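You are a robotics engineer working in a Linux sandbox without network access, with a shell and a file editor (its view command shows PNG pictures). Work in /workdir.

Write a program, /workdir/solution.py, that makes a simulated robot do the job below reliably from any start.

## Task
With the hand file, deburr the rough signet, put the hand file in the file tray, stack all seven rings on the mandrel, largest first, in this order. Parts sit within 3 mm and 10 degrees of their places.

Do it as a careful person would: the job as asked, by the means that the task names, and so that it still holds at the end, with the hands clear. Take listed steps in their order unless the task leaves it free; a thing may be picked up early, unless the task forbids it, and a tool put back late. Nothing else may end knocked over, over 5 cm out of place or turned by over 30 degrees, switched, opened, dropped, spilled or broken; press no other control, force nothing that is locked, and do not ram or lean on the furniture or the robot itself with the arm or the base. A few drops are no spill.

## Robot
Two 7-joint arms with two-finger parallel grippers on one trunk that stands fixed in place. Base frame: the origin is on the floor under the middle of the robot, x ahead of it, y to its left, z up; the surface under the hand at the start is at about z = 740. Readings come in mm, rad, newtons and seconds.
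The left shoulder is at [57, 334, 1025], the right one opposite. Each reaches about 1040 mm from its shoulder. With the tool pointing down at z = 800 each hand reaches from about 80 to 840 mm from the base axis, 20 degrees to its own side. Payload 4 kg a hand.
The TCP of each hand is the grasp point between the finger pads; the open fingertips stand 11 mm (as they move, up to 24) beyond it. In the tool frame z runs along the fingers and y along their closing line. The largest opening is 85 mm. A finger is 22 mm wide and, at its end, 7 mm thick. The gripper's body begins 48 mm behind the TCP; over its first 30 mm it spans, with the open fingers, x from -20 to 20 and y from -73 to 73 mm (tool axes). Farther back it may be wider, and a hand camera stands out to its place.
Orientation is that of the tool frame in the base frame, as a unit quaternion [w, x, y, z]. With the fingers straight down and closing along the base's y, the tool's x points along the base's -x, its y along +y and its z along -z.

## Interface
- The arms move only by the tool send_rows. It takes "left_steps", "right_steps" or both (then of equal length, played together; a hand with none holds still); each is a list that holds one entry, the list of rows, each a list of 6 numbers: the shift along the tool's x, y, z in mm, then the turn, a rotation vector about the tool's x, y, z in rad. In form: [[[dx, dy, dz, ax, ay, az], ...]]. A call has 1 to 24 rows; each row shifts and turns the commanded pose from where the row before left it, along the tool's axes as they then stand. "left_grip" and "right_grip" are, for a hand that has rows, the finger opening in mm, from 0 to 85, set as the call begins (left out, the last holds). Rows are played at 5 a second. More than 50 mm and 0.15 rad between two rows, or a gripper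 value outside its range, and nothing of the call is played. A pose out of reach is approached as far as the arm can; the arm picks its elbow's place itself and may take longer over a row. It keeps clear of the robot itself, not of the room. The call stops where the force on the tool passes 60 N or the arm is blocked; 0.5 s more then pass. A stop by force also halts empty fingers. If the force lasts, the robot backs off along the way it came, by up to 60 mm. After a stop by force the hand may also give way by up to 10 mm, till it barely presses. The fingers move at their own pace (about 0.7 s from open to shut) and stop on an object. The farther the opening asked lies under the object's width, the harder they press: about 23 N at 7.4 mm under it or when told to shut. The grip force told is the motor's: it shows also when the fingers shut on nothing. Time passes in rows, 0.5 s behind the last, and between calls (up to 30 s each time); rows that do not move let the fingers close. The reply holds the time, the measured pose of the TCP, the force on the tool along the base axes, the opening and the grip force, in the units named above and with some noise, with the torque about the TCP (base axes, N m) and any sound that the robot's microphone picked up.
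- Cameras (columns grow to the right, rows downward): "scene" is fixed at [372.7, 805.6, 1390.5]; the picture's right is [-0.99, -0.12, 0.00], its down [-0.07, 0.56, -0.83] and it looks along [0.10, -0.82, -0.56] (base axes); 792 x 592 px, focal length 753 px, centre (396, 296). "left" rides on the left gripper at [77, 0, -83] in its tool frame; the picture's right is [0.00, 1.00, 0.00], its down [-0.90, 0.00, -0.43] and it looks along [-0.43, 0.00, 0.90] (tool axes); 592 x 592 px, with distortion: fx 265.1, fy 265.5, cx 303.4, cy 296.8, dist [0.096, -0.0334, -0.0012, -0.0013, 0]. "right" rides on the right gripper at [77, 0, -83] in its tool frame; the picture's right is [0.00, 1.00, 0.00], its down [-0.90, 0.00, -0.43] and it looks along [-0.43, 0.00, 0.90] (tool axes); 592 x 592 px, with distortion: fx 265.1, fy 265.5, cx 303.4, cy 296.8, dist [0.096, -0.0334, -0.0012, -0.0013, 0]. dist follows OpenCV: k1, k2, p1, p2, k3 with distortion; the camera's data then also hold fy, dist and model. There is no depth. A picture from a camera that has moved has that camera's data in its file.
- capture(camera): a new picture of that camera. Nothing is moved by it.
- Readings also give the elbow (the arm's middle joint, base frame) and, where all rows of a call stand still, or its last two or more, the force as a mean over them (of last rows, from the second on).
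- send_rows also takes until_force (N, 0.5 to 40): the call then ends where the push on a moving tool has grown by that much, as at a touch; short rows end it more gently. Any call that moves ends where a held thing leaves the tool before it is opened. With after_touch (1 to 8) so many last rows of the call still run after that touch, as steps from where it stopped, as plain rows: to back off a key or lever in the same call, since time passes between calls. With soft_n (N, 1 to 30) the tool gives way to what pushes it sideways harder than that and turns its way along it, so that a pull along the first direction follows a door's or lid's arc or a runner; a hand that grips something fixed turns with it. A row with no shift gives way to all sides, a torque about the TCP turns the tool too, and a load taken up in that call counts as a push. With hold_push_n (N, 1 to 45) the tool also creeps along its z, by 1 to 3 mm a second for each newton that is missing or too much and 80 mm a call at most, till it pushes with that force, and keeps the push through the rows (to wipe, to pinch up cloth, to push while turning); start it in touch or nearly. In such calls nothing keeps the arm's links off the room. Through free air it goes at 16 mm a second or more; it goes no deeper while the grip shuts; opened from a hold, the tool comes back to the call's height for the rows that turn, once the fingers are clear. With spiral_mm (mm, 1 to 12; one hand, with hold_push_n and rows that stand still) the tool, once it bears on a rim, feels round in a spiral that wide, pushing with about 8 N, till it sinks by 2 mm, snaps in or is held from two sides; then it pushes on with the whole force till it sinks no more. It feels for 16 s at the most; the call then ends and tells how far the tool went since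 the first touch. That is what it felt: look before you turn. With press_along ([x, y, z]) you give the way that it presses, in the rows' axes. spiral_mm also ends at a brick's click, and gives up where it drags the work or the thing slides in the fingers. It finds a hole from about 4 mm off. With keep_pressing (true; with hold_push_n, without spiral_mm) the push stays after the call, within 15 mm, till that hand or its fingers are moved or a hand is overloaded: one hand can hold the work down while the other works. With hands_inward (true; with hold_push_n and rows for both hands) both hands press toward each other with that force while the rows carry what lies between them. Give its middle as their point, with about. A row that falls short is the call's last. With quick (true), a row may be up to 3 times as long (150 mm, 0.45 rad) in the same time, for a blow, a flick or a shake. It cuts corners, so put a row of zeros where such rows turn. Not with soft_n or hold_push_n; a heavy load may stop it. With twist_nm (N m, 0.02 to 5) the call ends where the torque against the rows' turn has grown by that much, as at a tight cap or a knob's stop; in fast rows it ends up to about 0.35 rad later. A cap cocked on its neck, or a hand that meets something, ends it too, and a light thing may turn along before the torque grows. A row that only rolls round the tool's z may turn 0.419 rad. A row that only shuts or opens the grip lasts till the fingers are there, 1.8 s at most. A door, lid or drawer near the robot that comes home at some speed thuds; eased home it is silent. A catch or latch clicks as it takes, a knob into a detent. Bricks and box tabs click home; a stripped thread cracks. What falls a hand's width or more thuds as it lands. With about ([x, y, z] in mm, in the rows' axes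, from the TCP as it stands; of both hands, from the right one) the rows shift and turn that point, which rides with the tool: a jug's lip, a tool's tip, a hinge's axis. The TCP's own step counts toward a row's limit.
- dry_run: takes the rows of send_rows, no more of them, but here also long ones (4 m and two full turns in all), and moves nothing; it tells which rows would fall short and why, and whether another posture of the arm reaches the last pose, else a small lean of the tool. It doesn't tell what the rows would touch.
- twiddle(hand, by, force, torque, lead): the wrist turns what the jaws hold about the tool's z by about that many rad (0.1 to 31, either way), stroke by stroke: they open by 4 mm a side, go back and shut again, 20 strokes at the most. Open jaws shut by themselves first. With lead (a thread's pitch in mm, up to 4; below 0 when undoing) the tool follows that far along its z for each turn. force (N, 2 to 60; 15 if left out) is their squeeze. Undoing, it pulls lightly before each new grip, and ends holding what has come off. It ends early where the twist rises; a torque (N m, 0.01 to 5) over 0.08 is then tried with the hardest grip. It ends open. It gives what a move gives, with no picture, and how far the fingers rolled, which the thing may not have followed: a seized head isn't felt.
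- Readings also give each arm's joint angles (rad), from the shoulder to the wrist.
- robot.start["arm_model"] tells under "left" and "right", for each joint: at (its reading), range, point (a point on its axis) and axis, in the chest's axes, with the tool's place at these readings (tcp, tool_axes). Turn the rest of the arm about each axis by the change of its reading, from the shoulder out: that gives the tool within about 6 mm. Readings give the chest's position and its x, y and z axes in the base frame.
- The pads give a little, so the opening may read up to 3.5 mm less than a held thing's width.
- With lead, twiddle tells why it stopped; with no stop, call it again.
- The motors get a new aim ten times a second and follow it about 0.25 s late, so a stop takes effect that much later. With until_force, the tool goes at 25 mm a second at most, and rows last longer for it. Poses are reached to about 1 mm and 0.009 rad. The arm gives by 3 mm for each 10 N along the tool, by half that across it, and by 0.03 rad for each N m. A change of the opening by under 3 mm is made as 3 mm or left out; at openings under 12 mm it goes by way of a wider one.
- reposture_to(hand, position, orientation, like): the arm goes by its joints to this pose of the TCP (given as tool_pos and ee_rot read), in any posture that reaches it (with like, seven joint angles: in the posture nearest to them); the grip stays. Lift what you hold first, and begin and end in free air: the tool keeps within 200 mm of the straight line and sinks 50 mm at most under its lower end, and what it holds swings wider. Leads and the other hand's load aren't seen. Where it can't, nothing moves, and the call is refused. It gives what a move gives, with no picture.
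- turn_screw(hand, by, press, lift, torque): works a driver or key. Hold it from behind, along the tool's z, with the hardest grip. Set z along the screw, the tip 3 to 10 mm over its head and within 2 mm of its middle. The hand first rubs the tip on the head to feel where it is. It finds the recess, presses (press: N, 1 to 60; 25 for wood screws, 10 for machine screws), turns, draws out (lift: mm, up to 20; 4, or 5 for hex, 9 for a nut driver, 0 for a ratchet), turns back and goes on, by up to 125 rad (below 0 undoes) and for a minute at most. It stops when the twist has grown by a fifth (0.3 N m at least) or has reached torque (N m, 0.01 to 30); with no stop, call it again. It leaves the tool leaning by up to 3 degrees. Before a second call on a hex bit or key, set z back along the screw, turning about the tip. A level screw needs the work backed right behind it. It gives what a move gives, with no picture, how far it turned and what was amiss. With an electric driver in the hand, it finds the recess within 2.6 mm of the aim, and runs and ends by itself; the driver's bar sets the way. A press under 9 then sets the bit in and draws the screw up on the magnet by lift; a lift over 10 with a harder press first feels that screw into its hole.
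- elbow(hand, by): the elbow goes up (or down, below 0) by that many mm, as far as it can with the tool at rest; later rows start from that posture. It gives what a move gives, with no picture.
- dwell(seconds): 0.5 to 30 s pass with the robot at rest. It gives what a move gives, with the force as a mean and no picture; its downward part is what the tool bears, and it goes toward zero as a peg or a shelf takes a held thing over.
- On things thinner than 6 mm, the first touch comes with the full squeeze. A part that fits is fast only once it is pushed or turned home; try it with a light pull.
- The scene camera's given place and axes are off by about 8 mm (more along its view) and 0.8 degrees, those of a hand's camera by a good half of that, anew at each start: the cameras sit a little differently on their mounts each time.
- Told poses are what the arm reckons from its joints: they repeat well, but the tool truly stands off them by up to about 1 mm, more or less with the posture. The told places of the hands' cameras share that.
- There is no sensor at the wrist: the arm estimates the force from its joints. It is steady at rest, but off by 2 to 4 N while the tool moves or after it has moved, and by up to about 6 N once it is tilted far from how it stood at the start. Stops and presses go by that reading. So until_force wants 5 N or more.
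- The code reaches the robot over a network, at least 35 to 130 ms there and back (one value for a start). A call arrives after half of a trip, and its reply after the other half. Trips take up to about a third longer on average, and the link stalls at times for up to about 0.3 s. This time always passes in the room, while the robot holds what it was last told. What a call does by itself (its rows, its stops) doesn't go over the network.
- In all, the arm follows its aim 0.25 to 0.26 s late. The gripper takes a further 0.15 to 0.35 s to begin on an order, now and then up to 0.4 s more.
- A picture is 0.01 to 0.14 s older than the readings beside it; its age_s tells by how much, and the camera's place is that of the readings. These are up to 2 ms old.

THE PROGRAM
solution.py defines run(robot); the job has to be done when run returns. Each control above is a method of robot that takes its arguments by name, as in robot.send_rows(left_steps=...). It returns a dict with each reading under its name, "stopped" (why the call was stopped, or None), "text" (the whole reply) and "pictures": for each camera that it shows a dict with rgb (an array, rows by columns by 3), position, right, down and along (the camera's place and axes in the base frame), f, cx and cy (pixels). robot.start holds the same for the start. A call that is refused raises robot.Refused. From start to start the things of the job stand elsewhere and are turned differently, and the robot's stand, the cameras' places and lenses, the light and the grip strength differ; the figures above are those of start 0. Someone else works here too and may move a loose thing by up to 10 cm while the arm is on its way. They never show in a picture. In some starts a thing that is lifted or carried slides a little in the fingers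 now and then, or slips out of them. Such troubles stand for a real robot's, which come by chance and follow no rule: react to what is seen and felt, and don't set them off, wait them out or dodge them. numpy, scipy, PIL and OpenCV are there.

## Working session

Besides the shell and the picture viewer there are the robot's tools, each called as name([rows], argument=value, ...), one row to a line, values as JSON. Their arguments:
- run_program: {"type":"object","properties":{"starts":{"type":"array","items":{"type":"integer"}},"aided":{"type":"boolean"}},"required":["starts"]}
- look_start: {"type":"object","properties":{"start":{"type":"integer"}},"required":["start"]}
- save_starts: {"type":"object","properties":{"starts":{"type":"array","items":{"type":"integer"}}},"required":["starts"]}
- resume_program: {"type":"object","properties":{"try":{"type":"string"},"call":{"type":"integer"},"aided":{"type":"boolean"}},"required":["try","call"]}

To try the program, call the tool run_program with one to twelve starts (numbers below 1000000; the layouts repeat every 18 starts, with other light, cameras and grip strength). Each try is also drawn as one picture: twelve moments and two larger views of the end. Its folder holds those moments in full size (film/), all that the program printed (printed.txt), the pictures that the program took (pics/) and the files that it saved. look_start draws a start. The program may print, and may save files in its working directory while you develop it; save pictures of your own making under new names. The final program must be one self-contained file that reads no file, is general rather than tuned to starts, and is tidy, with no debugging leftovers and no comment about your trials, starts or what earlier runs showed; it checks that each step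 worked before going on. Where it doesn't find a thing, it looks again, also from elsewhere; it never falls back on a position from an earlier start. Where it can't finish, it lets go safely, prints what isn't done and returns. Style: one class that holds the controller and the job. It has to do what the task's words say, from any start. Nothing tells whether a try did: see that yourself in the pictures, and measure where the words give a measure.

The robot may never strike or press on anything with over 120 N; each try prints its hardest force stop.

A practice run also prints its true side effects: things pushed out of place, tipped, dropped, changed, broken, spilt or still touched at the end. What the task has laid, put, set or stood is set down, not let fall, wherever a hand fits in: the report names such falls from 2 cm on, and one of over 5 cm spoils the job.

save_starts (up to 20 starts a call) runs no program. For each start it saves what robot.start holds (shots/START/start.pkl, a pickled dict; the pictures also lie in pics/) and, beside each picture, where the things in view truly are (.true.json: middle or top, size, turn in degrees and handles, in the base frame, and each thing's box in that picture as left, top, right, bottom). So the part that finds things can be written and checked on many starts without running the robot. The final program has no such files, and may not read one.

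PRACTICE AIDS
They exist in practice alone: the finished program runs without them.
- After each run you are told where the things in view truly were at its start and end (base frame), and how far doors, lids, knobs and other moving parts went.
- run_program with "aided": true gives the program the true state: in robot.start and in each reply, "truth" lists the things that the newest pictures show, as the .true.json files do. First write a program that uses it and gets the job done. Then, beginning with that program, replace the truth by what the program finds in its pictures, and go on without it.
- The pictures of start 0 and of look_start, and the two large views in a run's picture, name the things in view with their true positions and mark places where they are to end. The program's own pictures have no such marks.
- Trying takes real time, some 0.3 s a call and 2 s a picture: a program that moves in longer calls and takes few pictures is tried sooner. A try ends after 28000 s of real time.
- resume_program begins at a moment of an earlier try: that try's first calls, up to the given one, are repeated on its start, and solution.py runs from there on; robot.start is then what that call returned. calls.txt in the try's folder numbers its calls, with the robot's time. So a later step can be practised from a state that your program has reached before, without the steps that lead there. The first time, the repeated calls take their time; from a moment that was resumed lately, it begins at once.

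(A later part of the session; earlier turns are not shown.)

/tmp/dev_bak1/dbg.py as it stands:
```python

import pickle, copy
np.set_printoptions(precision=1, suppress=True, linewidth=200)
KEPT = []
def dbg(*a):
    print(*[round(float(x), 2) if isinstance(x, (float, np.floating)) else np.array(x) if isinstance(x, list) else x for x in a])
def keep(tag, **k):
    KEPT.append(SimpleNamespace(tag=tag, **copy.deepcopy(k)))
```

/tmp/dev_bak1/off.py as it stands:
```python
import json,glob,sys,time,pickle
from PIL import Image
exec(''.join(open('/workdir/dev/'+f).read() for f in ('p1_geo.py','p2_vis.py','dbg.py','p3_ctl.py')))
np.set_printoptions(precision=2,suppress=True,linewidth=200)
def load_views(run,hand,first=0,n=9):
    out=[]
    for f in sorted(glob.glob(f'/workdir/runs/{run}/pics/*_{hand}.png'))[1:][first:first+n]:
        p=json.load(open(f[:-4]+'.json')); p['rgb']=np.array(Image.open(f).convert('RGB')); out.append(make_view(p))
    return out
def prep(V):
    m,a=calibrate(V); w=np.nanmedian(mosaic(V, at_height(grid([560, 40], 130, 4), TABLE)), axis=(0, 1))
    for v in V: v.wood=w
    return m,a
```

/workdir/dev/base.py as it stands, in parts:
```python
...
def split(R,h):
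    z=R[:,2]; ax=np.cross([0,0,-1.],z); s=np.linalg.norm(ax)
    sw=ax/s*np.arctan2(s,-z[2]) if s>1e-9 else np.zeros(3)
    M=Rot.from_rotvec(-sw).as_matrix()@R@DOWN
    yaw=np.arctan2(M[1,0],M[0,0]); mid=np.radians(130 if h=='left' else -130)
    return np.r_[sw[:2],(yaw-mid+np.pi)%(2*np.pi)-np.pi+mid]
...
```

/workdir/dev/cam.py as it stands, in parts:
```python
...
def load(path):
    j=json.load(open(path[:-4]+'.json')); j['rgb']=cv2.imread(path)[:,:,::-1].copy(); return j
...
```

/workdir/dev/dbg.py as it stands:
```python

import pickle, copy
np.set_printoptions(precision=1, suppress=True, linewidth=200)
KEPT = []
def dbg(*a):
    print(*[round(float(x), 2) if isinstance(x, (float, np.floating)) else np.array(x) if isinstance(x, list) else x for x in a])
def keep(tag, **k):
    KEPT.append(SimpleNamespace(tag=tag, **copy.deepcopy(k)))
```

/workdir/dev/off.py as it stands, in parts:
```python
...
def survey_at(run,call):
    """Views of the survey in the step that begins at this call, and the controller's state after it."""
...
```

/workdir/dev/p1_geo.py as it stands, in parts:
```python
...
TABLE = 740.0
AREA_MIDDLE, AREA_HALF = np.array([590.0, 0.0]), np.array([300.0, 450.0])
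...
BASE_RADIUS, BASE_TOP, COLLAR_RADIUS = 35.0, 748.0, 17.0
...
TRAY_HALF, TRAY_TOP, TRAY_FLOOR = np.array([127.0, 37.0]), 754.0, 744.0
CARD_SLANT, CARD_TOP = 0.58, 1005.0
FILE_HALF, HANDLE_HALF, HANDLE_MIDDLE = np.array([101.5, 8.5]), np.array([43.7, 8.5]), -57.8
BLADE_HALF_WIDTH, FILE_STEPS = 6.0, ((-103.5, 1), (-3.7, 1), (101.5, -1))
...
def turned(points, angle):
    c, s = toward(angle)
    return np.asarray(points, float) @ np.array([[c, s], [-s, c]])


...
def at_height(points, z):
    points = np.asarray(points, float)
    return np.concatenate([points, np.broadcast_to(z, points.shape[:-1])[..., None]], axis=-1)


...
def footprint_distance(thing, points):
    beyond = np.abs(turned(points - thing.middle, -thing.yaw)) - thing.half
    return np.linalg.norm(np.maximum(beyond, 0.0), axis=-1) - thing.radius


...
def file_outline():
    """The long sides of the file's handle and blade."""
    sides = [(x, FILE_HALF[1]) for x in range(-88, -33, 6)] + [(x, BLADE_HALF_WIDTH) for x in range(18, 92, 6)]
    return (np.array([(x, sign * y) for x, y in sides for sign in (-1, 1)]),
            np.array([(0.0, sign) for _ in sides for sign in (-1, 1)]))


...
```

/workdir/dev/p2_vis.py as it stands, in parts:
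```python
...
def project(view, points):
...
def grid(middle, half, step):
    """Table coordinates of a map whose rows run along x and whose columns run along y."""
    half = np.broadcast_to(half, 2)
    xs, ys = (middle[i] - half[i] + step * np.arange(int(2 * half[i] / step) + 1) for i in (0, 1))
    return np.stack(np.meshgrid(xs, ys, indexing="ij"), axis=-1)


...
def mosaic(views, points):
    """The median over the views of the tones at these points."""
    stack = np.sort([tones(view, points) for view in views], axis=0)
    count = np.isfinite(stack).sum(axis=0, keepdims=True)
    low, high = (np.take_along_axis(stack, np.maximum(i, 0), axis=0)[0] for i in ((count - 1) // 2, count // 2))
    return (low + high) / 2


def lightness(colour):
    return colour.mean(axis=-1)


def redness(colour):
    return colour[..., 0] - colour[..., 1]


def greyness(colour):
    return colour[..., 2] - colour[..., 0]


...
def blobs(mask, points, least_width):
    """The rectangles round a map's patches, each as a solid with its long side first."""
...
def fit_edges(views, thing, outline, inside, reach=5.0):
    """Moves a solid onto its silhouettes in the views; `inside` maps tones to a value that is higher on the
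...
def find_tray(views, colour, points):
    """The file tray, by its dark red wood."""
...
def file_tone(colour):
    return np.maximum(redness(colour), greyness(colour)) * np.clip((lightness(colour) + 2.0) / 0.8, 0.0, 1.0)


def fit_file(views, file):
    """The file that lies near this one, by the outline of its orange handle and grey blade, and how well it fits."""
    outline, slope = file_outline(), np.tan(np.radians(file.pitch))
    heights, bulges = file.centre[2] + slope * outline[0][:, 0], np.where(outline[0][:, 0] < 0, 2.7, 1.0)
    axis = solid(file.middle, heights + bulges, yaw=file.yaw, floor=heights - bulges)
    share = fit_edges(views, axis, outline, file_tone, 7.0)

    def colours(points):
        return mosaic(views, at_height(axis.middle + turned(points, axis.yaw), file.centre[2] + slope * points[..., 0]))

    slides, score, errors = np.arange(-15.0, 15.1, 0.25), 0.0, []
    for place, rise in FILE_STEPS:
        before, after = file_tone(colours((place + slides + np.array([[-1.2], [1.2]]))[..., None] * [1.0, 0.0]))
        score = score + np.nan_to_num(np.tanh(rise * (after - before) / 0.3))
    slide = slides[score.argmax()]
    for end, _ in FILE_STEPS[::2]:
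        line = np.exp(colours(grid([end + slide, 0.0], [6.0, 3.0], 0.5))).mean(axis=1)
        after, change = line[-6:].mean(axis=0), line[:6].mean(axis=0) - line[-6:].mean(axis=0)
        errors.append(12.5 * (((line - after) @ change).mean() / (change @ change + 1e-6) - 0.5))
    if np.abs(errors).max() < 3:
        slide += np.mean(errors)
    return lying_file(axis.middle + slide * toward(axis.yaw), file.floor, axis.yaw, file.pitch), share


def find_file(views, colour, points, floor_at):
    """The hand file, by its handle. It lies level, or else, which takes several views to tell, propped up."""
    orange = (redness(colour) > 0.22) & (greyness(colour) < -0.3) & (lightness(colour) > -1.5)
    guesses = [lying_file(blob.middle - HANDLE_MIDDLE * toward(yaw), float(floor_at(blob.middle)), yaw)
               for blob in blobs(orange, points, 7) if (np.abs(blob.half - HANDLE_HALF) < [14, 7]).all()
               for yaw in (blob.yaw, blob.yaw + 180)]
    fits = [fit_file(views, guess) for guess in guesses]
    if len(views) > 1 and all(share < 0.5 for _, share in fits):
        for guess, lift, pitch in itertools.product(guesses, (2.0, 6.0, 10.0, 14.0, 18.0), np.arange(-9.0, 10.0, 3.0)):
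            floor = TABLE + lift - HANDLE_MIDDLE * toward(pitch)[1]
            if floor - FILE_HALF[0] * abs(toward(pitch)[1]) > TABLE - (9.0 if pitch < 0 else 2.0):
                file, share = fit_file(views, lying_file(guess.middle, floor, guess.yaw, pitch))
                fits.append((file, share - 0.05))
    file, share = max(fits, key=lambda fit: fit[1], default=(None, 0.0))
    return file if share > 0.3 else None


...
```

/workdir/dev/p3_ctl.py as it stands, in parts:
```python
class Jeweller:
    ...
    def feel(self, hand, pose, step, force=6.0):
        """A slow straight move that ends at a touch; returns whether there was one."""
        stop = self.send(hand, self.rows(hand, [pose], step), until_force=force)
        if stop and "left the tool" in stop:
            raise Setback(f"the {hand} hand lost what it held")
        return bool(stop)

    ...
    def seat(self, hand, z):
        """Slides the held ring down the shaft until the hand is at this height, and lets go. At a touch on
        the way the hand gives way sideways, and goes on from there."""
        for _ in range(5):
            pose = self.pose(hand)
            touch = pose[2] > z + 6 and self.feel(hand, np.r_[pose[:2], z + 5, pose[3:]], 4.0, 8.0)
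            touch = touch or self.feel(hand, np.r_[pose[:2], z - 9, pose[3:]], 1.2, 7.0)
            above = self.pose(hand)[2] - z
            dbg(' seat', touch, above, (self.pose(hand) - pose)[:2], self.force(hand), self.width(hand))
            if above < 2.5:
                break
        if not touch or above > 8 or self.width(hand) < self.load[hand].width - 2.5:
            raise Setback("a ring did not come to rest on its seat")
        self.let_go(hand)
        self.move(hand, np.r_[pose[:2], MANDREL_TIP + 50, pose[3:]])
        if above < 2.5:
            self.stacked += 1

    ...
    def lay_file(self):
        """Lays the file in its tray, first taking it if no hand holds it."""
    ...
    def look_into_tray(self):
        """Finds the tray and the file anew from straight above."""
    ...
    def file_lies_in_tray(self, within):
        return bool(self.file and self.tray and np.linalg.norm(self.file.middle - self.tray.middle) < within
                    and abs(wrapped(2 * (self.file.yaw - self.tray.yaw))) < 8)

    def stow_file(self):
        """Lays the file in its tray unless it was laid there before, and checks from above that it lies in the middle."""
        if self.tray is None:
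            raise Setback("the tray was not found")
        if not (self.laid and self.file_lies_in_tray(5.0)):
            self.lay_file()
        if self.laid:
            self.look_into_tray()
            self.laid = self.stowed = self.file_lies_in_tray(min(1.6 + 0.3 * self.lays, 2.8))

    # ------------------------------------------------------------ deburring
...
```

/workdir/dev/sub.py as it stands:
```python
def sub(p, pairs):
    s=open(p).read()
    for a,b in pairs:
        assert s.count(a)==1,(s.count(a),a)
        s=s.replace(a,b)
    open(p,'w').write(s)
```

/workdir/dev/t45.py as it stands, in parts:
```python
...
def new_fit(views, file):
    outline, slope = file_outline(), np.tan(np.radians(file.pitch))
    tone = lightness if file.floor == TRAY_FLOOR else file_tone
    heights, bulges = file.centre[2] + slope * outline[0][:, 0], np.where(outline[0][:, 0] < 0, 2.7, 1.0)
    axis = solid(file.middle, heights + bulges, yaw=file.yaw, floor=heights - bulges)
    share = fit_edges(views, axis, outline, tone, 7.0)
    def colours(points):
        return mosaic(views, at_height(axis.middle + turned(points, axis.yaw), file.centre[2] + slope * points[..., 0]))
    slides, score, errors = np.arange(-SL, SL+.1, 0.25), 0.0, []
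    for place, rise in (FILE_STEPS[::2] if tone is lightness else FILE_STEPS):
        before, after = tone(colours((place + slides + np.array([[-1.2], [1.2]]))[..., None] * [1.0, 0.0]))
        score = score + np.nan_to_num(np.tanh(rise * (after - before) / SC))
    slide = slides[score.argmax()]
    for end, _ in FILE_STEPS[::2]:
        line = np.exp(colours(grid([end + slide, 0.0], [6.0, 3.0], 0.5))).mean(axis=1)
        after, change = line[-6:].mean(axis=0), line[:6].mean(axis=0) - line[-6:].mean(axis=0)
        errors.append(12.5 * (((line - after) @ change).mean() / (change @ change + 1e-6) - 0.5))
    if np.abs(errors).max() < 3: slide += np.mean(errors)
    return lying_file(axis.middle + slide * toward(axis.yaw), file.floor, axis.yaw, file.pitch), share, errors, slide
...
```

```bash
cd /workdir && python - <<'EOF'
exec(open('dev/sub.py').read())
sub('dev/p1_geo.py',[("np.array([43.7, 8.5]), -57.8","np.array([43.7, 8.5]), -60.0")])
sub('dev/p2_vis.py',[
('''    """The file that lies near this one, by the outline of its orange handle and grey blade, and how well it fits."""
    outline, slope = file_outline(), np.tan(np.radians(file.pitch))
''','''    """The file that lies near this one, and how well its outline fits. On the table its orange handle and grey
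    blade show by their hue; in the dark tray both are light."""
    tone, steps, contrast = (lightness, FILE_STEPS[::2], 0.6) if file.floor == TRAY_FLOOR else (file_tone, FILE_STEPS, 0.3)
    outline, slope = file_outline(), np.tan(np.radians(file.pitch))
'''),
("share = fit_edges(views, axis, outline, file_tone, 7.0)","share = fit_edges(views, axis, outline, tone, 7.0)"),
('''    slides, score, errors = np.arange(-15.0, 15.1, 0.25), 0.0, []
    for place, rise in FILE_STEPS:
        before, after = file_tone(colours((place + slides + np.array([[-1.2], [1.2]]))[..., None] * [1.0, 0.0]))
        score = score + np.nan_to_num(np.tanh(rise * (after - before) / 0.3))
    slide = slides[score.argmax()]
''','''    slides = np.arange(-12.0, 12.1, 0.25)
    score = -(slides / 8.0) ** 4
    for place, rise in steps:
        before, after = tone(colours((place + slides + np.array([[-1.2], [1.2]]))[..., None] * [1.0, 0.0]))
        score += np.nan_to_num(np.tanh(rise * (after - before) / contrast))
    slide, errors = slides[score.argmax()], []
''')])
sub('dev/p3_ctl.py',[
('''        for _ in range(5):
            pose = self.pose(hand)
            touch = pose[2] > z + 6 and self.feel(hand, np.r_[pose[:2], z + 5, pose[3:]], 4.0, 8.0)
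            touch = touch or self.feel(hand, np.r_[pose[:2], z - 9, pose[3:]], 1.2, 7.0)
''','''        for force in (7.0, 8.0, 9.0, 10.0, 12.0):
            pose = self.pose(hand)
            touch = pose[2] > z + 6 and self.feel(hand, np.r_[pose[:2], z + 5, pose[3:]], 4.0, 8.0)
            touch = touch or self.feel(hand, np.r_[pose[:2], z - 9, pose[3:]], 1.2, force)
'''),
('''        if not (self.laid and self.file_lies_in_tray(5.0)):
            self.lay_file()
        if self.laid:
            self.look_into_tray()
            self.laid = self.stowed = self.file_lies_in_tray(min(1.6 + 0.3 * self.lays, 2.8))
''','''        leeway = 0.4
        if not (self.laid and self.file_lies_in_tray(5.0)):
            self.lay_file()
            leeway = 0.0
        if self.laid:
            self.look_into_tray()
            self.laid = self.stowed = self.file_lies_in_tray(min(1.4 + 0.3 * self.lays, 2.4) + leeway)
''')])
EOF
cat > dev/t47.py <<'EOF'
exec(open('/workdir/dev/off.py').read())
for run in sorted(glob.glob('/workdir/runs/0[23]*_start*')):
    try: K=[k for k in pickle.load(open(run+'/kept.pkl','rb')) if k.tag=='stow']
    except Exception as e: continue
    out=[]
    for k in K:
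        if not hasattr(k,'tray') or k.tray is None: continue
        points=grid(k.tray.middle,200.,1.); colour=mosaic(k.views,at_height(points,BASE_TOP))
        tray=find_tray(k.views,colour,points)
        if tray is None: out.append('no tray'); continue
        f=find_file(k.views,colour,points,lambda p: np.where(footprint_distance(tray,p)<=0,TRAY_FLOOR,TABLE))
        out.append('no file' if f is None else str(turned(f.middle-tray.middle,-f.yaw)))
    try:
        E={l.split('|')[1]:l.split('|') for l in open(run+'/printed.txt') if l.startswith('END|')}
        a,b=(np.array(eval(E[n][2]))[:2] for n in ('hand file','file tray')); tr=turned(a-b,-float(E['hand file'][4]))
    except Exception as e: tr=None
    print(run[14:],*out,'| true',tr)
EOF
python dev/t47.py
```

```text
025_start0 | true None
027_start4 [-11.63   0.99] | true None
028_start17 [2.86 1.07] [-1.62  0.88] | true None
028_start4 [9.22 0.44] [1.27 1.17] [0.41 0.39] | true None
029_start0 [3.32 0.85] [-0.82  0.9 ] | true None
029_start11 [-7.51 -1.05] [ 4.67 -0.29] [2.83 0.41] [ 2.91 -0.66] [2.44 0.03] [-0.63 -1.45] | true None
029_start15 [-13.63   1.57] [-3.46  0.83] [-4.73 -0.25] [-1.35  0.42] | true None
029_start9 | true None
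030_start11 | true None
031_start1 [ 4.95 -0.37] [-0.32 -1.09] [-0.26 -1.15] | true None
031_start12 [16.63  0.41] [0.05 0.6 ] [-0.09  0.51] | true None
031_start16 | true None
031_start2 [0.27 0.31] | true None
031_start3 [17.54 -1.52] [ 0.31 -0.44] [ 0.27 -0.49] | true None
031_start5 [3.86 0.71] [-0.45  0.68] [-0.52  0.71] | true None
031_start6 [20.02  1.89] [ 0.96 -0.03] [ 0.65 -0.07] [0.6  0.01] | true None
031_start9 [14.61 -1.38] [ 0.68 -0.95] [ 0.54 -0.95] | true None
032_start2 [-20.26   1.09] [0.89 0.55] [0.41 0.58] | true None
033_start0 | true None
033_start11 | true None
033_start4 | true None
033_start9 | true None
034_start0 | true None
034_start11 | true None
034_start4 | true None
034_start9 | true None
035_start0 [-0.12  1.36] [-0.15  1.54] [0.1  1.45] [-0.07  1.37] | true None
035_start16 [-3.49  0.37] [0.34 0.38] [0.11 0.4 ] | true None
035_start2 [0.17 1.15] [0.49 0.92] | true None
035_start5 [-5.86 -0.49] [-0.37 -0.77] [-0.17 -0.94] [-0.06 -0.88] [-0.12 -0.86] [ 0.11 -0.74] [-0.15 -0.96] | true None
035_start7 [-12.78  -0.08] [-0.16 -0.55] [-0.01 -0.56] [-0.87 -0.75] | true None
035_start8 [-2.83 -1.36] [ 0.75 -1.67] [ 0.71 -1.67] | true None
036_start0 [-9.54  0.8 ] [0.56 0.96] [0.55 1.09] [0.72 1.25] [0.67 1.02] | true None
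037_start100 [-8.65  0.07] [-1.05  0.31] [-0.97  0.13] [-1.42  0.36] | true [-1. -0.]
037_start103 [-1.79  0.05] [-1.9  -0.15] [ 0.4  -0.97] | true [-0. -1.]
037_start104 [-7.13 -0.4 ] [-0.17 -1.26] [-0.07 -1.27] | true [-1. -1.]
037_start107 [1.26 1.06] [1.63 1.08] [-1.27  0.84] [-1.43  0.8 ] | true [-2.  1.]
037_start108 [-2.01 -0.6 ] [-0.3  -0.22] [-0.41 -0.09] | true [0. 0.]
037_start109 [-18.67  -1.78] [-0.4  -0.93] [-10.66  -0.93] [ 0.43 -0.34] [ 0.35 -0.4 ] | true [0. 0.]
037_start111 [ 0.66 -2.46] [-0.51 -1.62] [-0.56 -1.58] | true [-0.62 -1.9 ]
037_start114 [-0.55  0.06] [-0.74 -0.03] [ 1.16 -0.01] | true [0.83 0.56]
```

```bash
cd /workdir && cat > dev/t48.py <<'EOF'
exec(open('/workdir/dev/off.py').read())
K=[k for k in pickle.load(open('/workdir/runs/037_start109/kept.pkl','rb')) if k.tag=='stow']
ims=[]
for k in K[1:4]:
    g=grid([0,0],[140,45],0.25); P=k.tray.middle+turned(g,k.tray.yaw)
    px=project(k.views[0],at_height(P,752.)).astype(np.float32)
    im=cv2.remap(k.views[0].rgb,px[...,0],px[...,1],cv2.INTER_CUBIC); ims.append(im.transpose(1,0,2))
    points=grid(k.tray.middle,200.,1.); colour=mosaic(k.views,at_height(points,BASE_TOP))
    orange = (redness(colour) > 0.22) & (greyness(colour) < -0.3) & (lightness(colour) > -1.5)
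    tray=find_tray(k.views,colour,points)
    print([(b.half,turned(b.middle-k.tray.middle,-k.tray.yaw)) for b in blobs(orange, points, 7)], turned(tray.middle-k.tray.middle,-k.tray.yaw), k.tray.middle,k.tray.yaw)
Image.fromarray(np.vstack(ims)).save('/tmp/a.png')
EOF
python dev/t48.py; grep -n "stow\|DRIFT\|Setback" runs/037_start109/printed.txt | tail -30
```

```text
[(array([44.5,  9.5]), array([-61.5 ,  -0.59]))] [ 0.21 -0.01] [380.76 -59.51] 89.9145574925555
[(array([44.5,  9.5]), array([-71.5 ,  -0.51]))] [-0.14 -0.11] [380.78 -59.3 ] 89.99299033240439
[(array([44. ,  9.5]), array([-61.  ,  -0.41]))] [0.13 0.4 ] [380.89 -59.44] 90.08134205989407
17:   DRIFT [1.1 0.2]
20:   DRIFT [1.1 0.2]
58:   DRIFT [-5.3  0.4]
112:   DRIFT [-19.2  -0.5]
117:stow right [ 380.7 -104.4  771.6   90.    12. ]
120: stowed (array([-18.5,  -1.8]), np.float64(-0.3690763382796831))
124:stow left [380.7 -94.6 772.1 -90.1  20. ]
126: stowed (array([11., -1.]), np.float64(0.0487098384009812))
130:stow left [380.8 -94.4 772.1 -90.   20. ]
132: stowed (array([-10.5,  -1.1]), np.float64(-0.17420814896323122))
136:stow left [380.9 -94.6 772.1 -89.9  20. ]
138: stowed (array([ 0.4, -0.5]), np.float64(0.0944248857583716))
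207: stowed (array([ 0.3, -0.4]), np.float64(0.18532239409785234))
```

View /tmp/a.png

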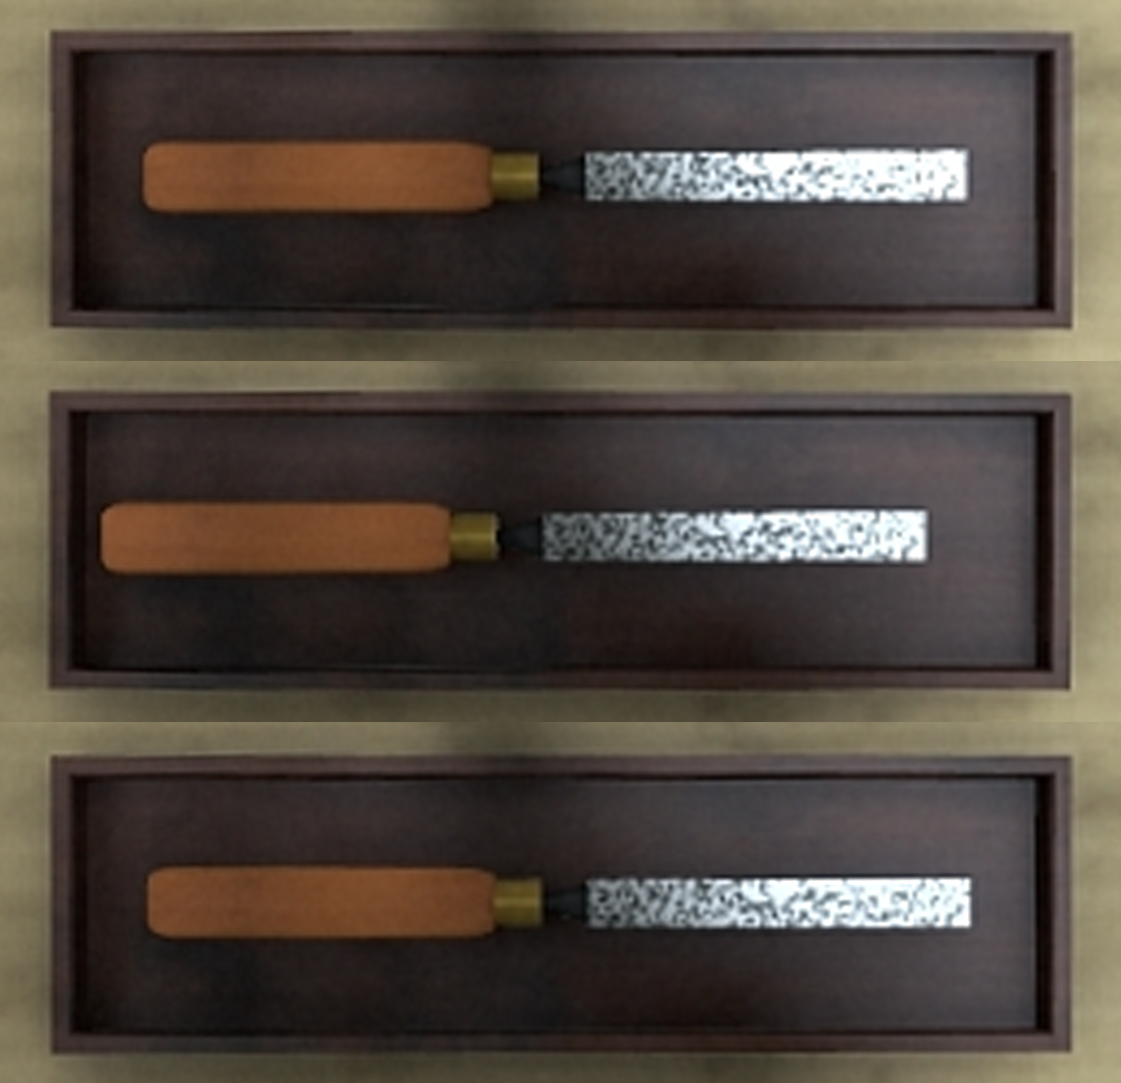

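```bash
cd /workdir && cat > dev/t49.py <<'EOF'
exec(open('/workdir/dev/off.py').read())
for run in sorted(glob.glob('/workdir/runs/03[57]*_start*')):
    name=run.split('/')[-1]
    j,V=survey_at(name,0)
    points=grid(AREA_MIDDLE,AREA_HALF,1.0); colour=mosaic(V,at_height(points,BASE_TOP))
    f=find_file(V,colour,points,j.floor_at)
    print(name,turned(f.middle-j.file.middle,-f.yaw),round(f.yaw-j.file.yaw,2),f.floor,f.pitch)
    # later surveys with the file in the tray
    S=pickle.load(open(f'{run}/states.pkl','rb'))
    for c in S:
        if c!='first' and c>0 and not S[c][1]['mapped']:
            j,V=survey_at(name,c); colour=mosaic(V,at_height(points,BASE_TOP)); f=find_file(V,colour,points,j.floor_at)
            print('    ',c,len(V), f and j.file and (turned(f.middle-j.file.middle,-f.yaw),turned(f.middle-j.tray.middle,-f.yaw),round(f.yaw-j.file.yaw,2),f.floor,f.pitch))
EOF
python dev/t49.py; python dev/plan_test.py | tail -25
```

```text
035_start0 [-0.01  0.01] -0.02 740.0 0.0
     54 18 (array([-0., -0.]), array([-82.78, 283.26]), np.float64(0.01), 740.0, 0.0)
     107 18 (array([-0.01, -0.04]), array([-82.31, 283.3 ]), np.float64(0.01), 740.0, 0.0)
     167 18 (array([-0.  ,  0.03]), array([-82.66, 283.26]), np.float64(-0.03), 740.0, 0.0)
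     378 18 (array([-0.03,  0.02]), array([-120.45,  284.88]), np.float64(-0.05), 740.0, 0.0)
     519 18 (array([-0.02,  0.01]), array([-138.5 ,  292.37]), np.float64(0.04), 740.0, 0.0)
     725 18 (array([-0.01, -0.03]), array([-116.91,  239.82]), np.float64(0.05), 740.0, 0.0)
     834 18 (array([-0.03,  0.08]), array([0.67, 1.41]), np.float64(-0.09), 744.0, 0.0)
     917 18 (array([-0.02,  0.19]), array([0.65, 1.35]), np.float64(-0.2), 744.0, 0.0)
035_start16 [-0.02  0.05] 0.01 740.0 0.0
035_start2 [0.01 0.05] -0.03 740.0 0.0
035_start5 [-0.01  0.01] -0.01 740.0 0.0
     107 18 (array([-0.03,  0.02]), array([165.83, 133.14]), np.float64(-0.0), 740.0, 0.0)
     386 18 (array([0.12, 0.16]), array([ 0.94, -0.72]), np.float64(-0.23), 744.0, 0.0)
     488 18 (array([0.21, 0.08]), array([ 1.11, -0.79]), np.float64(-0.11), 744.0, 0.0)
     577 18 (array([0.06, 0.09]), array([ 1.12, -0.84]), np.float64(-0.13), 744.0, 0.0)
     639 18 (array([0.18, 0.32]), array([ 1.1 , -0.78]), np.float64(-0.28), 744.0, 0.0)
035_start7 [-0.1  0. ] -0.04 740.0 0.0
     67 18 (array([-0.19, -0.17]), array([302.01,  -9.23]), np.float64(-0.19), 740.0, 0.0)
     124 18 (array([-0.07,  0.04]), array([ 42.32, 242.31]), np.float64(-0.0), 740.0, 0.0)
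     305 18 (array([-0.06, -0.05]), array([  2.57, 241.49]), np.float64(-0.01), 740.0, 0.0)
     580 18 (array([ 0.21, -0.21]), array([ 0.46, -0.7 ]), np.float64(0.12), 744.0, 0.0)
     633 18 (array([ 0.06, -0.09]), array([ 0.36, -0.63]), np.float64(0.06), 744.0, 0.0)
     685 18 (array([-0.03, -0.08]), array([ 0.38, -0.67]), np.float64(0.06), 744.0, 0.0)
     736 18 (array([ 0.05, -0.2 ]), array([ 0.53, -0.83]), np.float64(0.19), 744.0, 0.0)
035_start8 [0.05 0.07] 0.03 740.0 0.0
     81 18 (array([-0.01, -0.02]), array([-68.  , 243.16]), np.float64(-0.0), 740.0, 0.0)
     155 18 (array([ 0.03, -0.01]), array([-132.23, -106.56]), np.float64(0.01), 740.0, 0.0)
     228 18 (array([-0.25, -0.04]), array([-132.02, -107.6 ]), np.float64(0.05), 740.0, 0.0)
037_start100 [ 2.63 -0.08] 0.02 740.0 0.0
     222 18 (array([-0.02,  0.22]), array([-0.61,  0.39]), np.float64(-0.17), 744.0, 0.0)
037_start103 [ 0.03 -0.01] 0.08 740.0 0.0
037_start104 [0.78 0.01] 0.02 740.0 0.0
     67 18 (array([-0.  , -0.02]), array([240.49,  95.99]), np.float64(0.0), 740.0, 0.0)
037_start107 [ 0.12 -0.02] -0.02 740.0 0.0
     142 18 (array([-0.05,  0.05]), array([-90.74, -97.04]), np.float64(0.01), np.float64(749.1401573745766), np.float64(3.0))
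     311 18 (array([-0.02,  0.23]), array([1.38, 1.11]), np.float64(-0.23), 744.0, 0.0)
037_start108 [ 0.01 -0.05] 0.1 740.0 0.0
037_start109 [0.42 0.02] 0.01 740.0 0.0
037_start111 [ 0.61 -0.45] 0.21 740.0 0.0
     132 18 (array([0.13, 0.15]), array([  65.47, -253.11]), np.float64(-0.07), 740.0, 0.0)
037_start114 [-0.1  -0.03] -0.05 740.0 0.0
     104 18 (array([-0.07,  0.05]), array([306.56, 136.6 ]), np.float64(0.03), 740.0, 0.0)
     340 18 (array([0.07, 0.42]), array([-0.36,  0.42]), np.float64(-0.32), 744.0, 0.0)
0 [585.  60.] 3s R2(29/12) >90B RF(42/0,-42,180) L2(-90/55) lane90,-9 >90T tray L0(-70/33) >M-75 L1(0/33) >M-75 L2(90/33) >M-90 L3(-70/33) >M-75 L4(-70/33) >M-75 L5(-60/33) >M-75 L6(-60/33) >M-75 tray
1 [585. -40.] 4s L2(-51/0) >-180B RF(-63/12,-42,0) L2(-90/55) lane90,0 >90T tray L0(-80/33) >M-75 R1(90/33) >M75 R2(-90/33) >M90 L3(-70/33) >M-75 R4(90/33) >M75 L5(-70/33) >M-75 R6(60/33) >M75 tray
2 [585. -90.] 4s R2(168/0) >108B RF(16/20,-42,180) >16T RF(16/0,-42,180) L2(-72/55) lane108,9 >90T tray R0(80/33) >M75 L1(-70/33) >M-75 R2(-72/33) >M90 L3(-80/33) >M-75 R4(90/33) >M75 R5(80/33) >M75 L6(-70/33) >M-75 tray
3 [685. -40.] 4s R2(3/22) >99B RF(59/25,-42,0) L2(-81/55) lane99,0 >107T tray L0(-50/33) >M-60 L1(-50/33) >M-60 R2(-81/33) >M90 R3(90/33) >M60 R4(80/33) >M60 R5(70/33) >M60 R6(90/33) >M60 tray
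4 [585. -40.] 3s R2(52/12) >90B RF(-7/12,-42,0) L2(-90/55) lane90,0 >94T tray L0(-60/33) >M-75 L1(-80/33) >M-75 R2(-90/33) >M90 L3(-70/33) >M-75 R4(70/33) >M75 L5(-60/33) >M-75 L6(-70/33) >M-75 tray
5 [585. -90.] 3s L2(-4/22) >9B RF(93/0,-42,180) L2(-81/55) lane99,0 >90T tray L0(-90/33) >M-75 R1(60/33) >M75 R2(-81/33) >M90 L3(-70/33) >M-75 L4(-70/33) >M-75 L5(-70/33) >M-75 L6(-70/33) >M-75 tray
6 [585. -40.] 3s L2(2/12) >-180B RF(-64/12,-42,0) L2(-90/55) lane90,0 >56T tray R0(70/33) >M75 R1(100/33) >M75 R2(-90/33) >M90 L3(-30/33) >M-75 L4(-60/33) >M-75 L5(-70/33) >M-75 R6(70/33) >M75 tray
7 [585.  10.] 4s R2(66/0) >90B RF(1/0,-42,180) L2(-90/55) lane90,0 >90T tray R0(90/33) >M75 R1(80/33) >M75 R2(-90/33) >M90 L3(-60/33) >M-75 R4(10/33) >M75 R5(100/33) >M75 L6(-60/33) >M-75 tray
8 [ 635. -140.] 3s R2(14/33) >90B RF(41/0,-42,180) L2(-90/55) lane90,0 >90T tray L0(-30/33) >M-60 L1(-70/33) >M-60 R2(-90/33) >M90 L3(-60/33) >M-60 R4(50/33) >M60 R5(100/33) >M60 R6(70/33) >M60 tray
9 [685.  60.] 3s L2(-40/22) >-90B RF(-31/0,-42,180) L2(-90/55) lane90,0 >90T tray L0(-70/33) >M-60 L1(-50/33) >M-60 L2(-180/12) >0B L2(-90/33) >M-90 L3(-40/33) >M-60 L4(-40/33) >M-60 L5(-70/33) >M-60 L6(-50/33) >M-60 tray
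10 [635. -40.] 3s R2(120/12) >0B RF(-3/12,-42,0) L2(-90/55) lane90,0 >90T tray R0(50/33) >M75 R1(80/33) >M75 R2(-90/33) >M90 R3(90/33) >M75 R4(90/33) >M75 L5(-60/33) >M-75 L6(-70/33) >M-75 tray
11 [ 635. -140.] 3s R2(-73/0) >90B RF(-64/12,-42,0) L2(-90/55) lane90,0 >90T tray R0(80/33) >M60 R1(80/33) >M60 R2(-90/33) >M90 R3(70/33) >M60 R4(30/33) >M60 L5(-50/33) >M-60 R6(60/33) >M60 tray
12 [585. -40.] 3s L2(-126/12) >18B RF(-16/12,-42,0) L2(-72/55) lane108,0 >109T tray L0(-10/33) >M-75 L1(-70/33) >M-75 R2(-72/33) >M90 R3(80/33) >M75 L4(-90/33) >M-75 R5(90/33) >M75 L6(-70/33) >M-75 tray
13 [635. -90.] 3s L2(-14/33) >-99B RF(2/0,-42,180) L2(-99/55) lane81,0 >90T tray R0(60/33) >M60 R1(90/33) >M60 R2(-99/33) >M90 R3(70/33) >M60 R4(50/33) >M60 L5(-70/33) >M-60 R6(80/33) >M60 tray
14 [585. -90.] 3s R2(45/12) >99B RF(-50/12,-42,0) L2(-81/55) lane99,0 >90T tray R0(90/33) >M75 L1(-90/33) >M-75 R2(-81/33) >M90 R3(110/33) >M75 L4(-60/33) >M-75 L5(-70/33) >M-75 R6(60/33) >M75 tray
15 [635. 110.] 3s L2(-69/22) >27B RF(43/25,-42,0) L2(-63/55) lane117,18 >90T tray R0(70/33) >M60 L1(-50/33) >M-60 L2(-63/12) >90B L2(-90/33) >M-90 L3(-50/33) >M-60 L4(-80/33) >M-60 R5(90/33) >M60 L6(-30/33) >M-60 tray
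16 [585. -40.] 5s L0(-80/22) >-80T L2(-113/12) >9B RF(87/25,-42,0) L2(-81/55) lane99,0 >103T tray R0(80/33) >M75 R1(70/33) >M75 R2(-81/33) >M90 L3(-70/33) >M-75 R4(90/33) >M75 R5(60/33) >M75 R6(70/33) >M75 tray
17 [635. -90.] 4s L2(-154/12) >0B RF(86/20,3,180) >86T RF(86/0,-33,180) L2(-90/55) lane90,0 >90T tray L0(-60/33) >M-60 R1(100/33) >M60 R2(-90/33) >M90 R3(80/33) >M60 R4(60/33) >M60 L5(-70/33) >M-60 R6(50/33) >M60 tray
```

```bash
cd /workdir && for s in 100 104 111 109; do grep -m1 DRIFT runs/037_start$s/printed.txt; done; grep -v "stroked\|pressed\|eased\|opened\|regrip" runs/037_start107/printed.txt | sed -n 1,75p | cut -c1-220
```

```text
   DRIFT [0.3 0.2]
   DRIFT [-4.4 -0.3]
   DRIFT [ 0.7 -0.6]
   DRIFT [1.1 0.2]
-- call 0 t 0.0
cal left [-0.5 -1.9 -1.1 -0.2  0.7 -0.4] 864 [634.4 -91. ] [5.3 5.1 4.7]
cal right [ 3.5 -1.1 -0.4 -0.5  0.9  0.4] 674 [633.4 -90.5] [5.1 5.  4.7]
rings 0:0.99@665,92 1:1.00@425,105 2:0.98@607,93 3:1.00@558,50 4:0.98@669,-171 5:1.00@612,21 6:0.97@697,-239
map [-101.    1.] [773.    0.2] [ 428.7 -110.5   90. ] [ 584.3 -152.4  -93.7] [[620. 216.]
 [517. 214.]]
-- call 47 t 57.1
move 2 left [ 605.1   92.2  767.6 -152.7   12. ] to [ 532.9 -112.7] 0.0
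 seen [0.  0.3 0.9 0.2 0.1 0.  0.1] [-0.2 -0. ] 1.99 [ 0.3  1.  -0.1  1.  -0.   1.3  2.3]
 grip 24.3 0.8 41.8 [ 0.2 -1.3 -0.1  0.1 -0.3]
 set True [ 0.8 -0.5  0.   0.1  0.2] [ 0.1 -1.1 -0.9] 24.3
-- call 60 t 96.5
 file 1.0 [-0.9  0.1] -0.1 [-0.4  0.9 -0.9  1.5  0.4  0.8  1. ]
 grip 12.2 0.2 41.8 [ 0.4  0.2  0.3 -0.  -0.3]
 set True [ 0.8 -1.1 -1.7  0.2  0.3] [-2.7  3.3  1.1] 12.2
-- call 74 t 121.3
filing [ 618.  -224.5  765.8   86.3    0. ] -42.0 180 0.0
 file 1.0 [ 0.  -0.5] -0.07 [-0.2  0.9 -0.7  1.3  0.6  1.1  0.9]
 grip 17.3 0.3 42.1 [ 0.5 -0.5 -0.1  0.3 -0.2]
   DRIFT [-1.9  0.4]
 seen [0.  0.4 0.8 0.1 0.  0.  0. ] [-4.4  0.4] -3.56 [ 0.2  1.  -0.2  1.6 -1.4  0.7  2.4]
 grip 23.0 -0.5 42.0 [ 0.2  0.1  0.6 -0.  -0.2]
   DRIFT [-1.9  0.3]
   SIGNET [ 529. -113.  759.] 1 87.0
 burr 0 0.87 [-1.  -0.6]
  mark 0.99
 bout 11.02 [0.2 2.4 0.7]
   DRIFT [-2.1  0.5]
   SIGNET [ 529. -113.  760.] 3 86.0
 burr 36 0.9 [0. 0.]
  mark -0.19
 bout 11.32 [-1.6  1.   1. ]
Setback: the right hand was stopped: stopped in row 4 (right hand): the held thing left the tool; the commanded pose is now the measured one.
-- call 142 t 236.6
   SIGNET [ 529. -113.  759.] 0 86.0
rings 0:0.99@665,92 1:1.00@425,105 2:0.80@527,-113 3:1.00@558,50 4:0.96@669,-171 5:1.00@612,21 6:0.96@696,-239
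map [-101.    1.] [772.7   0.2] [ 428.6 -110.5   90. ] [ 519.2 -207.7   86. ] [[619. 216.]
 [520. 215.]]
-- call 194 t 306.2
 file 1.0 [ 1.5 -0.3] -0.15 [ 0.2  0.6  0.1  1.8 -0.1  0.8  1.5]
 grip 17.3 0.3 41.2 [-0.1 -0.3  0.7 -0.2 -0.1]
stow right [ 428.6 -150.5  769.8   90.     0. ]
 set True [ 0.4  0.2  4.6 -0.1 -0.4] [ 0.3  1.5 -0.5] 17.3
 stowed (array([1.3, 1.1]), np.float64(-0.06606497024714031))
-- call 210 t 334.0
stack 0 left [661.8  98.8 767.9 -60.   33. ] -60.0
 seen [ 1.   0.6  0.2 -0.  -0.1 -0.1 -0. ] [-0.  0.] -0.0 [ 0.1  0.9 -0.1  1.6 -0.9  0.5  1.6]
 grip 26.2 -0.5 41.9 [-0.1 -0.7  0.5  0.2 -0. ]
 inhand 26.2 0.56 [-0.3 -0.5] base 0.54 [ 0.1 -0.3] [ 0.6  0.8  0.2  1.4 -0.7  0.6  1.1]
 seat True -0.2 [0.  0.6] [ 1.1 -0.5 -0.8] 26.2
-- call 225 t 361.5
stack 1 right [426.1  97.6 767.9 100.   33. ] 60.0
 seen [ 1.   0.8 -0.   0.   0.   0.1] [ 0.3 -0.4] -0.0 [ 0.3  0.8 -0.4  1.8 -0.6  0.4  1.7]
 grip 25.6 0.36 41.6 [ 0.1  0.3 -0.1  0.1 -0.2]
 inhand 25.6 0.49 [-1.   0.6] base 0.52 [-0.3  0.3] [ 0.1  0.6 -0.1  1.6 -0.7  0.6  1.4]
 seat True 0.8 [ 0.1 -0.8] [-1.2  2.6  2.7] 25.6
-- call 240 t 391.2
stack 2 right [ 528.  -105.7  781.9  -97.4   33. ] 90.0
 seen [ 1.   0.1  0.  -0.  -0. ] [ 0.7 -0.3] 2.97 [ 1.2  1.4  1.4  1.1 -0.7  1.6 -1.8]
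 grip 23.0 -0.5 41.9 [-0.1  0.  -0.7  0.  -0. ]
   SIGNET [633. -90. 880.] 4 -91.0
 inhand 23.0 0.56 [-0.2  2.2] base 0.58 [-0.3 -0.6] [ 0.   0.8 -0.1  1.3 -0.5  1.1  1.7]
 seat True 5.4 [0.1 0.2] [-2.2  2.7  1.3] 23.0
 seat True 5.2 [0. 0.] [-2.2  2.6  0.9] 23.0
 seat True 5.2 [0. 0.] [-2.3  2.5  1.1] 23.0
 seat True 5.2 [0. 0.] [-2.6  2.4  1.1] 23.0
 seat True 5.2 [0. 0.] [-2.6  2.7  1.1] 23.0
-- call 259 t 426.9
 felt 78.0 0.0 23.5
 felt 72.0 8.0 23.5
 felt 66.0 13.1 23.5
 felt 60.0 14.4 23.5
 felt 54.0 14.4 23.5
 felt 48.0 15.7 23.5
 felt 42.0 15.7 23.5
```

```bash
cd /workdir && cat > dev/t50.py <<'EOF'
src=open('/workdir/dev/off.py').read(); exec(src)
import inspect
code=open('/workdir/dev/p2_vis.py').read()
a=code.index('def fit_file'); b=code.index('def find_file')
exec(code[a:b].replace("    if np.abs(errors).max() < 3:","    if share>.5: print('   slide',slide,np.array(errors),score[::4])\n    if np.abs(errors).max() < 3:"))
for name in ('037_start100','037_start104','037_start111','037_start109','037_start103'):
    j,V=survey_at(name,0)
    points=grid(AREA_MIDDLE,AREA_HALF,1.0); colour=mosaic(V,at_height(points,BASE_TOP))
    f=find_file(V,colour,points,j.floor_at)
    print(name,turned(f.middle-j.file.middle,-f.yaw),f.middle,f.yaw)
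EOF
python dev/t50.py
```

```text
   slide 0.75 [-3.04 -2.03] [-5.32 -3.52 -2.62 -1.85 -1.11 -0.69 -0.45  0.01  0.48  0.91  1.33  1.31  1.45  1.36  0.89 -0.01  0.02 -0.12 -0.46 -0.92 -1.14 -1.3  -2.29 -3.64 -5.25]
037_start100 [ 2.63 -0.08] [ 657.84 -159.54] -2.609862751762961
   slide 0.75 [ 0.47 -1.53] [-5.56 -3.9  -2.65 -1.85 -1.13 -0.62 -0.48 -0.09 -0.03  0.16  0.53  1.09  1.5   1.35  0.69  0.11  0.29  0.15 -0.42 -0.8  -1.07 -1.48 -2.36 -3.65 -5.11]
037_start104 [0.78 0.01] [ 545.11 -238.69] -50.216016712322926
   slide 0.5 [-2.91 -1.09] [-5.67 -4.3  -2.79 -1.87 -0.96 -0.41 -0.14  0.18  0.26  1.37  0.98  1.02  1.45  1.43  0.49  0.13  0.09 -0.05 -0.6  -0.57 -1.1  -1.53 -2.53 -3.68 -5.1 ]
037_start111 [ 0.61 -0.45] [ 742.48 -141.88] 59.42657840180328
   slide -1.5 [-2.04  0.12] [-5.19 -4.04 -3.1  -2.07 -1.09 -0.7  -0.37  0.27  0.31  0.65  1.5   1.71  1.45  0.3  -0.05  0.08  0.19 -0.13 -0.23 -0.58 -1.29 -1.73 -2.42 -3.47 -4.92]
037_start109 [0.42 0.02] [ 537.36 -210.65] -63.59618167172732
   slide 1.5 [-1.92 -0.5 ] [-5.31 -3.61 -2.5  -1.59 -0.99 -0.59 -0.29 -0.07 -0.12  0.07  0.25  0.8   1.15  1.72  1.85  1.38  0.23  0.06 -0.15 -0.5  -1.14 -1.94 -2.14 -3.61 -5.14]
037_start103 [ 0.03 -0.01] [ 642.71 -175.59] -177.89367094608346
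```

```bash
cd /workdir && sed -i 's/if np.abs(errors).max() < 3:/if np.abs(errors).max() < 4:/' dev/p2_vis.py && ls runs/037_start100 && ls shots | head -30 && python - <<'EOF'
import json,glob
f=sorted(glob.glob('/workdir/shots/*/**/*scene*.true.json',recursive=True))[0]
d=json.load(open(f)); print(f)
for t in (d if isinstance(d,list) else d.get('things',d)): print(t)
EOF
```

```text
calls.txt
film
film.png
kept.pkl
pics
printed.txt
solution.py
states.pkl
0
1
10
11
12
13
14
15
16
17
2
3
4
5
6
7
8
9
/workdir/shots/0/pics/000_scene.true.json
{'name': 'hand file', 'centre': [629.0, -117.0, 748.0], 'size': [203.0, 17.0, 17.0], 'yaw': -138.0, 'tilt': 0, 'foot_top_z': [740.0, 757.0], 'box': [233, 279, 355, 329]}
{'name': 'rough signet', 'centre': [664.0, 37.0, 745.0], 'size': [24.0, 23.0, 11.0], 'yaw': 29.0, 'tilt': 0, 'foot_top_z': [740.0, 751.0], 'box': [235, 356, 255, 372]}
{'name': 'file tray', 'top': [380.0, 40.0, 744.0], 'size': [242.0, 62.0], 'yaw': -90.0}
{'name': 'filigree ring', 'centre': [596.0, 136.0, 745.0], 'size': [27.0, 27.0, 11.0], 'yaw': 130.0, 'tilt': 0, 'foot_top_z': [740.0, 751.0], 'box': [266, 407, 288, 428]}
{'name': 'filigree ring', 'centre': [534.0, 32.0, 745.0], 'size': [26.0, 25.0, 11.0], 'yaw': -98.0, 'tilt': 0, 'foot_top_z': [740.0, 751.0], 'box': [331, 360, 350, 378]}
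{'name': 'filigree ring', 'centre': [555.0, 230.0, 745.0], 'size': [23.0, 22.0, 11.0], 'yaw': 15.0, 'tilt': 0, 'foot_top_z': [740.0, 751.0], 'box': [280, 466, 301, 487]}
{'name': 'plain band', 'centre': [557.0, 279.0, 745.0], 'size': [21.0, 20.0, 10.0], 'yaw': -51.0, 'tilt': 0, 'foot_top_z': [740.0, 750.0], 'box': [269, 500, 289, 521]}
{'name': 'filigree ring', 'centre': [601.0, 311.0, 745.0], 'size': [20.0, 19.0, 11.0], 'yaw': -15.0, 'tilt': 0, 'foot_top_z': [740.0, 751.0], 'box': [221, 519, 241, 540]}
{'name': 'filigree ring', 'centre': [608.0, 185.0, 745.0], 'size': [18.0, 18.0, 10.0], 'yaw': -68.0, 'tilt': 0, 'foot_top_z': [740.0, 750.0], 'box': [249, 437, 265, 453]}
{'name': 'brooch case', 'centre': [470.0, 365.0, 754.0], 'size': [50.0, 50.0, 28.0], 'yaw': -84.0, 'tilt': 0, 'foot_top_z': [740.0, 768.0], 'box': [315, 552, 370, 592]}
{'name': 'file tray', 'centre': [380.0, 40.0, 747.0], 'size': [254.0, 74.0, 14.0], 'yaw': -90.0, 'tilt': 0, 'foot_top_z': [740.0, 754.0], 'box': [417, 319, 484, 456]}
{'name': 'casket lid', 'centre': [525.0, -325.0, 756.0], 'size': [118.0, 82.0, 32.0], 'yaw': -2.0, 'tilt': 0, 'foot_top_z': [740.0, 772.0], 'box': [344, 225, 416, 255]}
{'name': 'tin', 'centre': [570.0, 365.0, 752.0], 'size': [47.0, 47.0, 24.0], 'yaw': -90.0, 'tilt': 0, 'foot_top_z': [740.0, 764.0], 'box': [218, 546, 268, 592]}
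{'name': 'teal box lid flap', 'centre': [510.0, 439.0, 741.0], 'handles': [[510.0, 422.0, 741.0]], 'moves': 'turns', 'axis': [-1.0, 0.0, 0.0], 'pivot': [510.0, 464.0, 741.0], 'now': 0.0, 'shut_open': [90.0, 0.0]}
```

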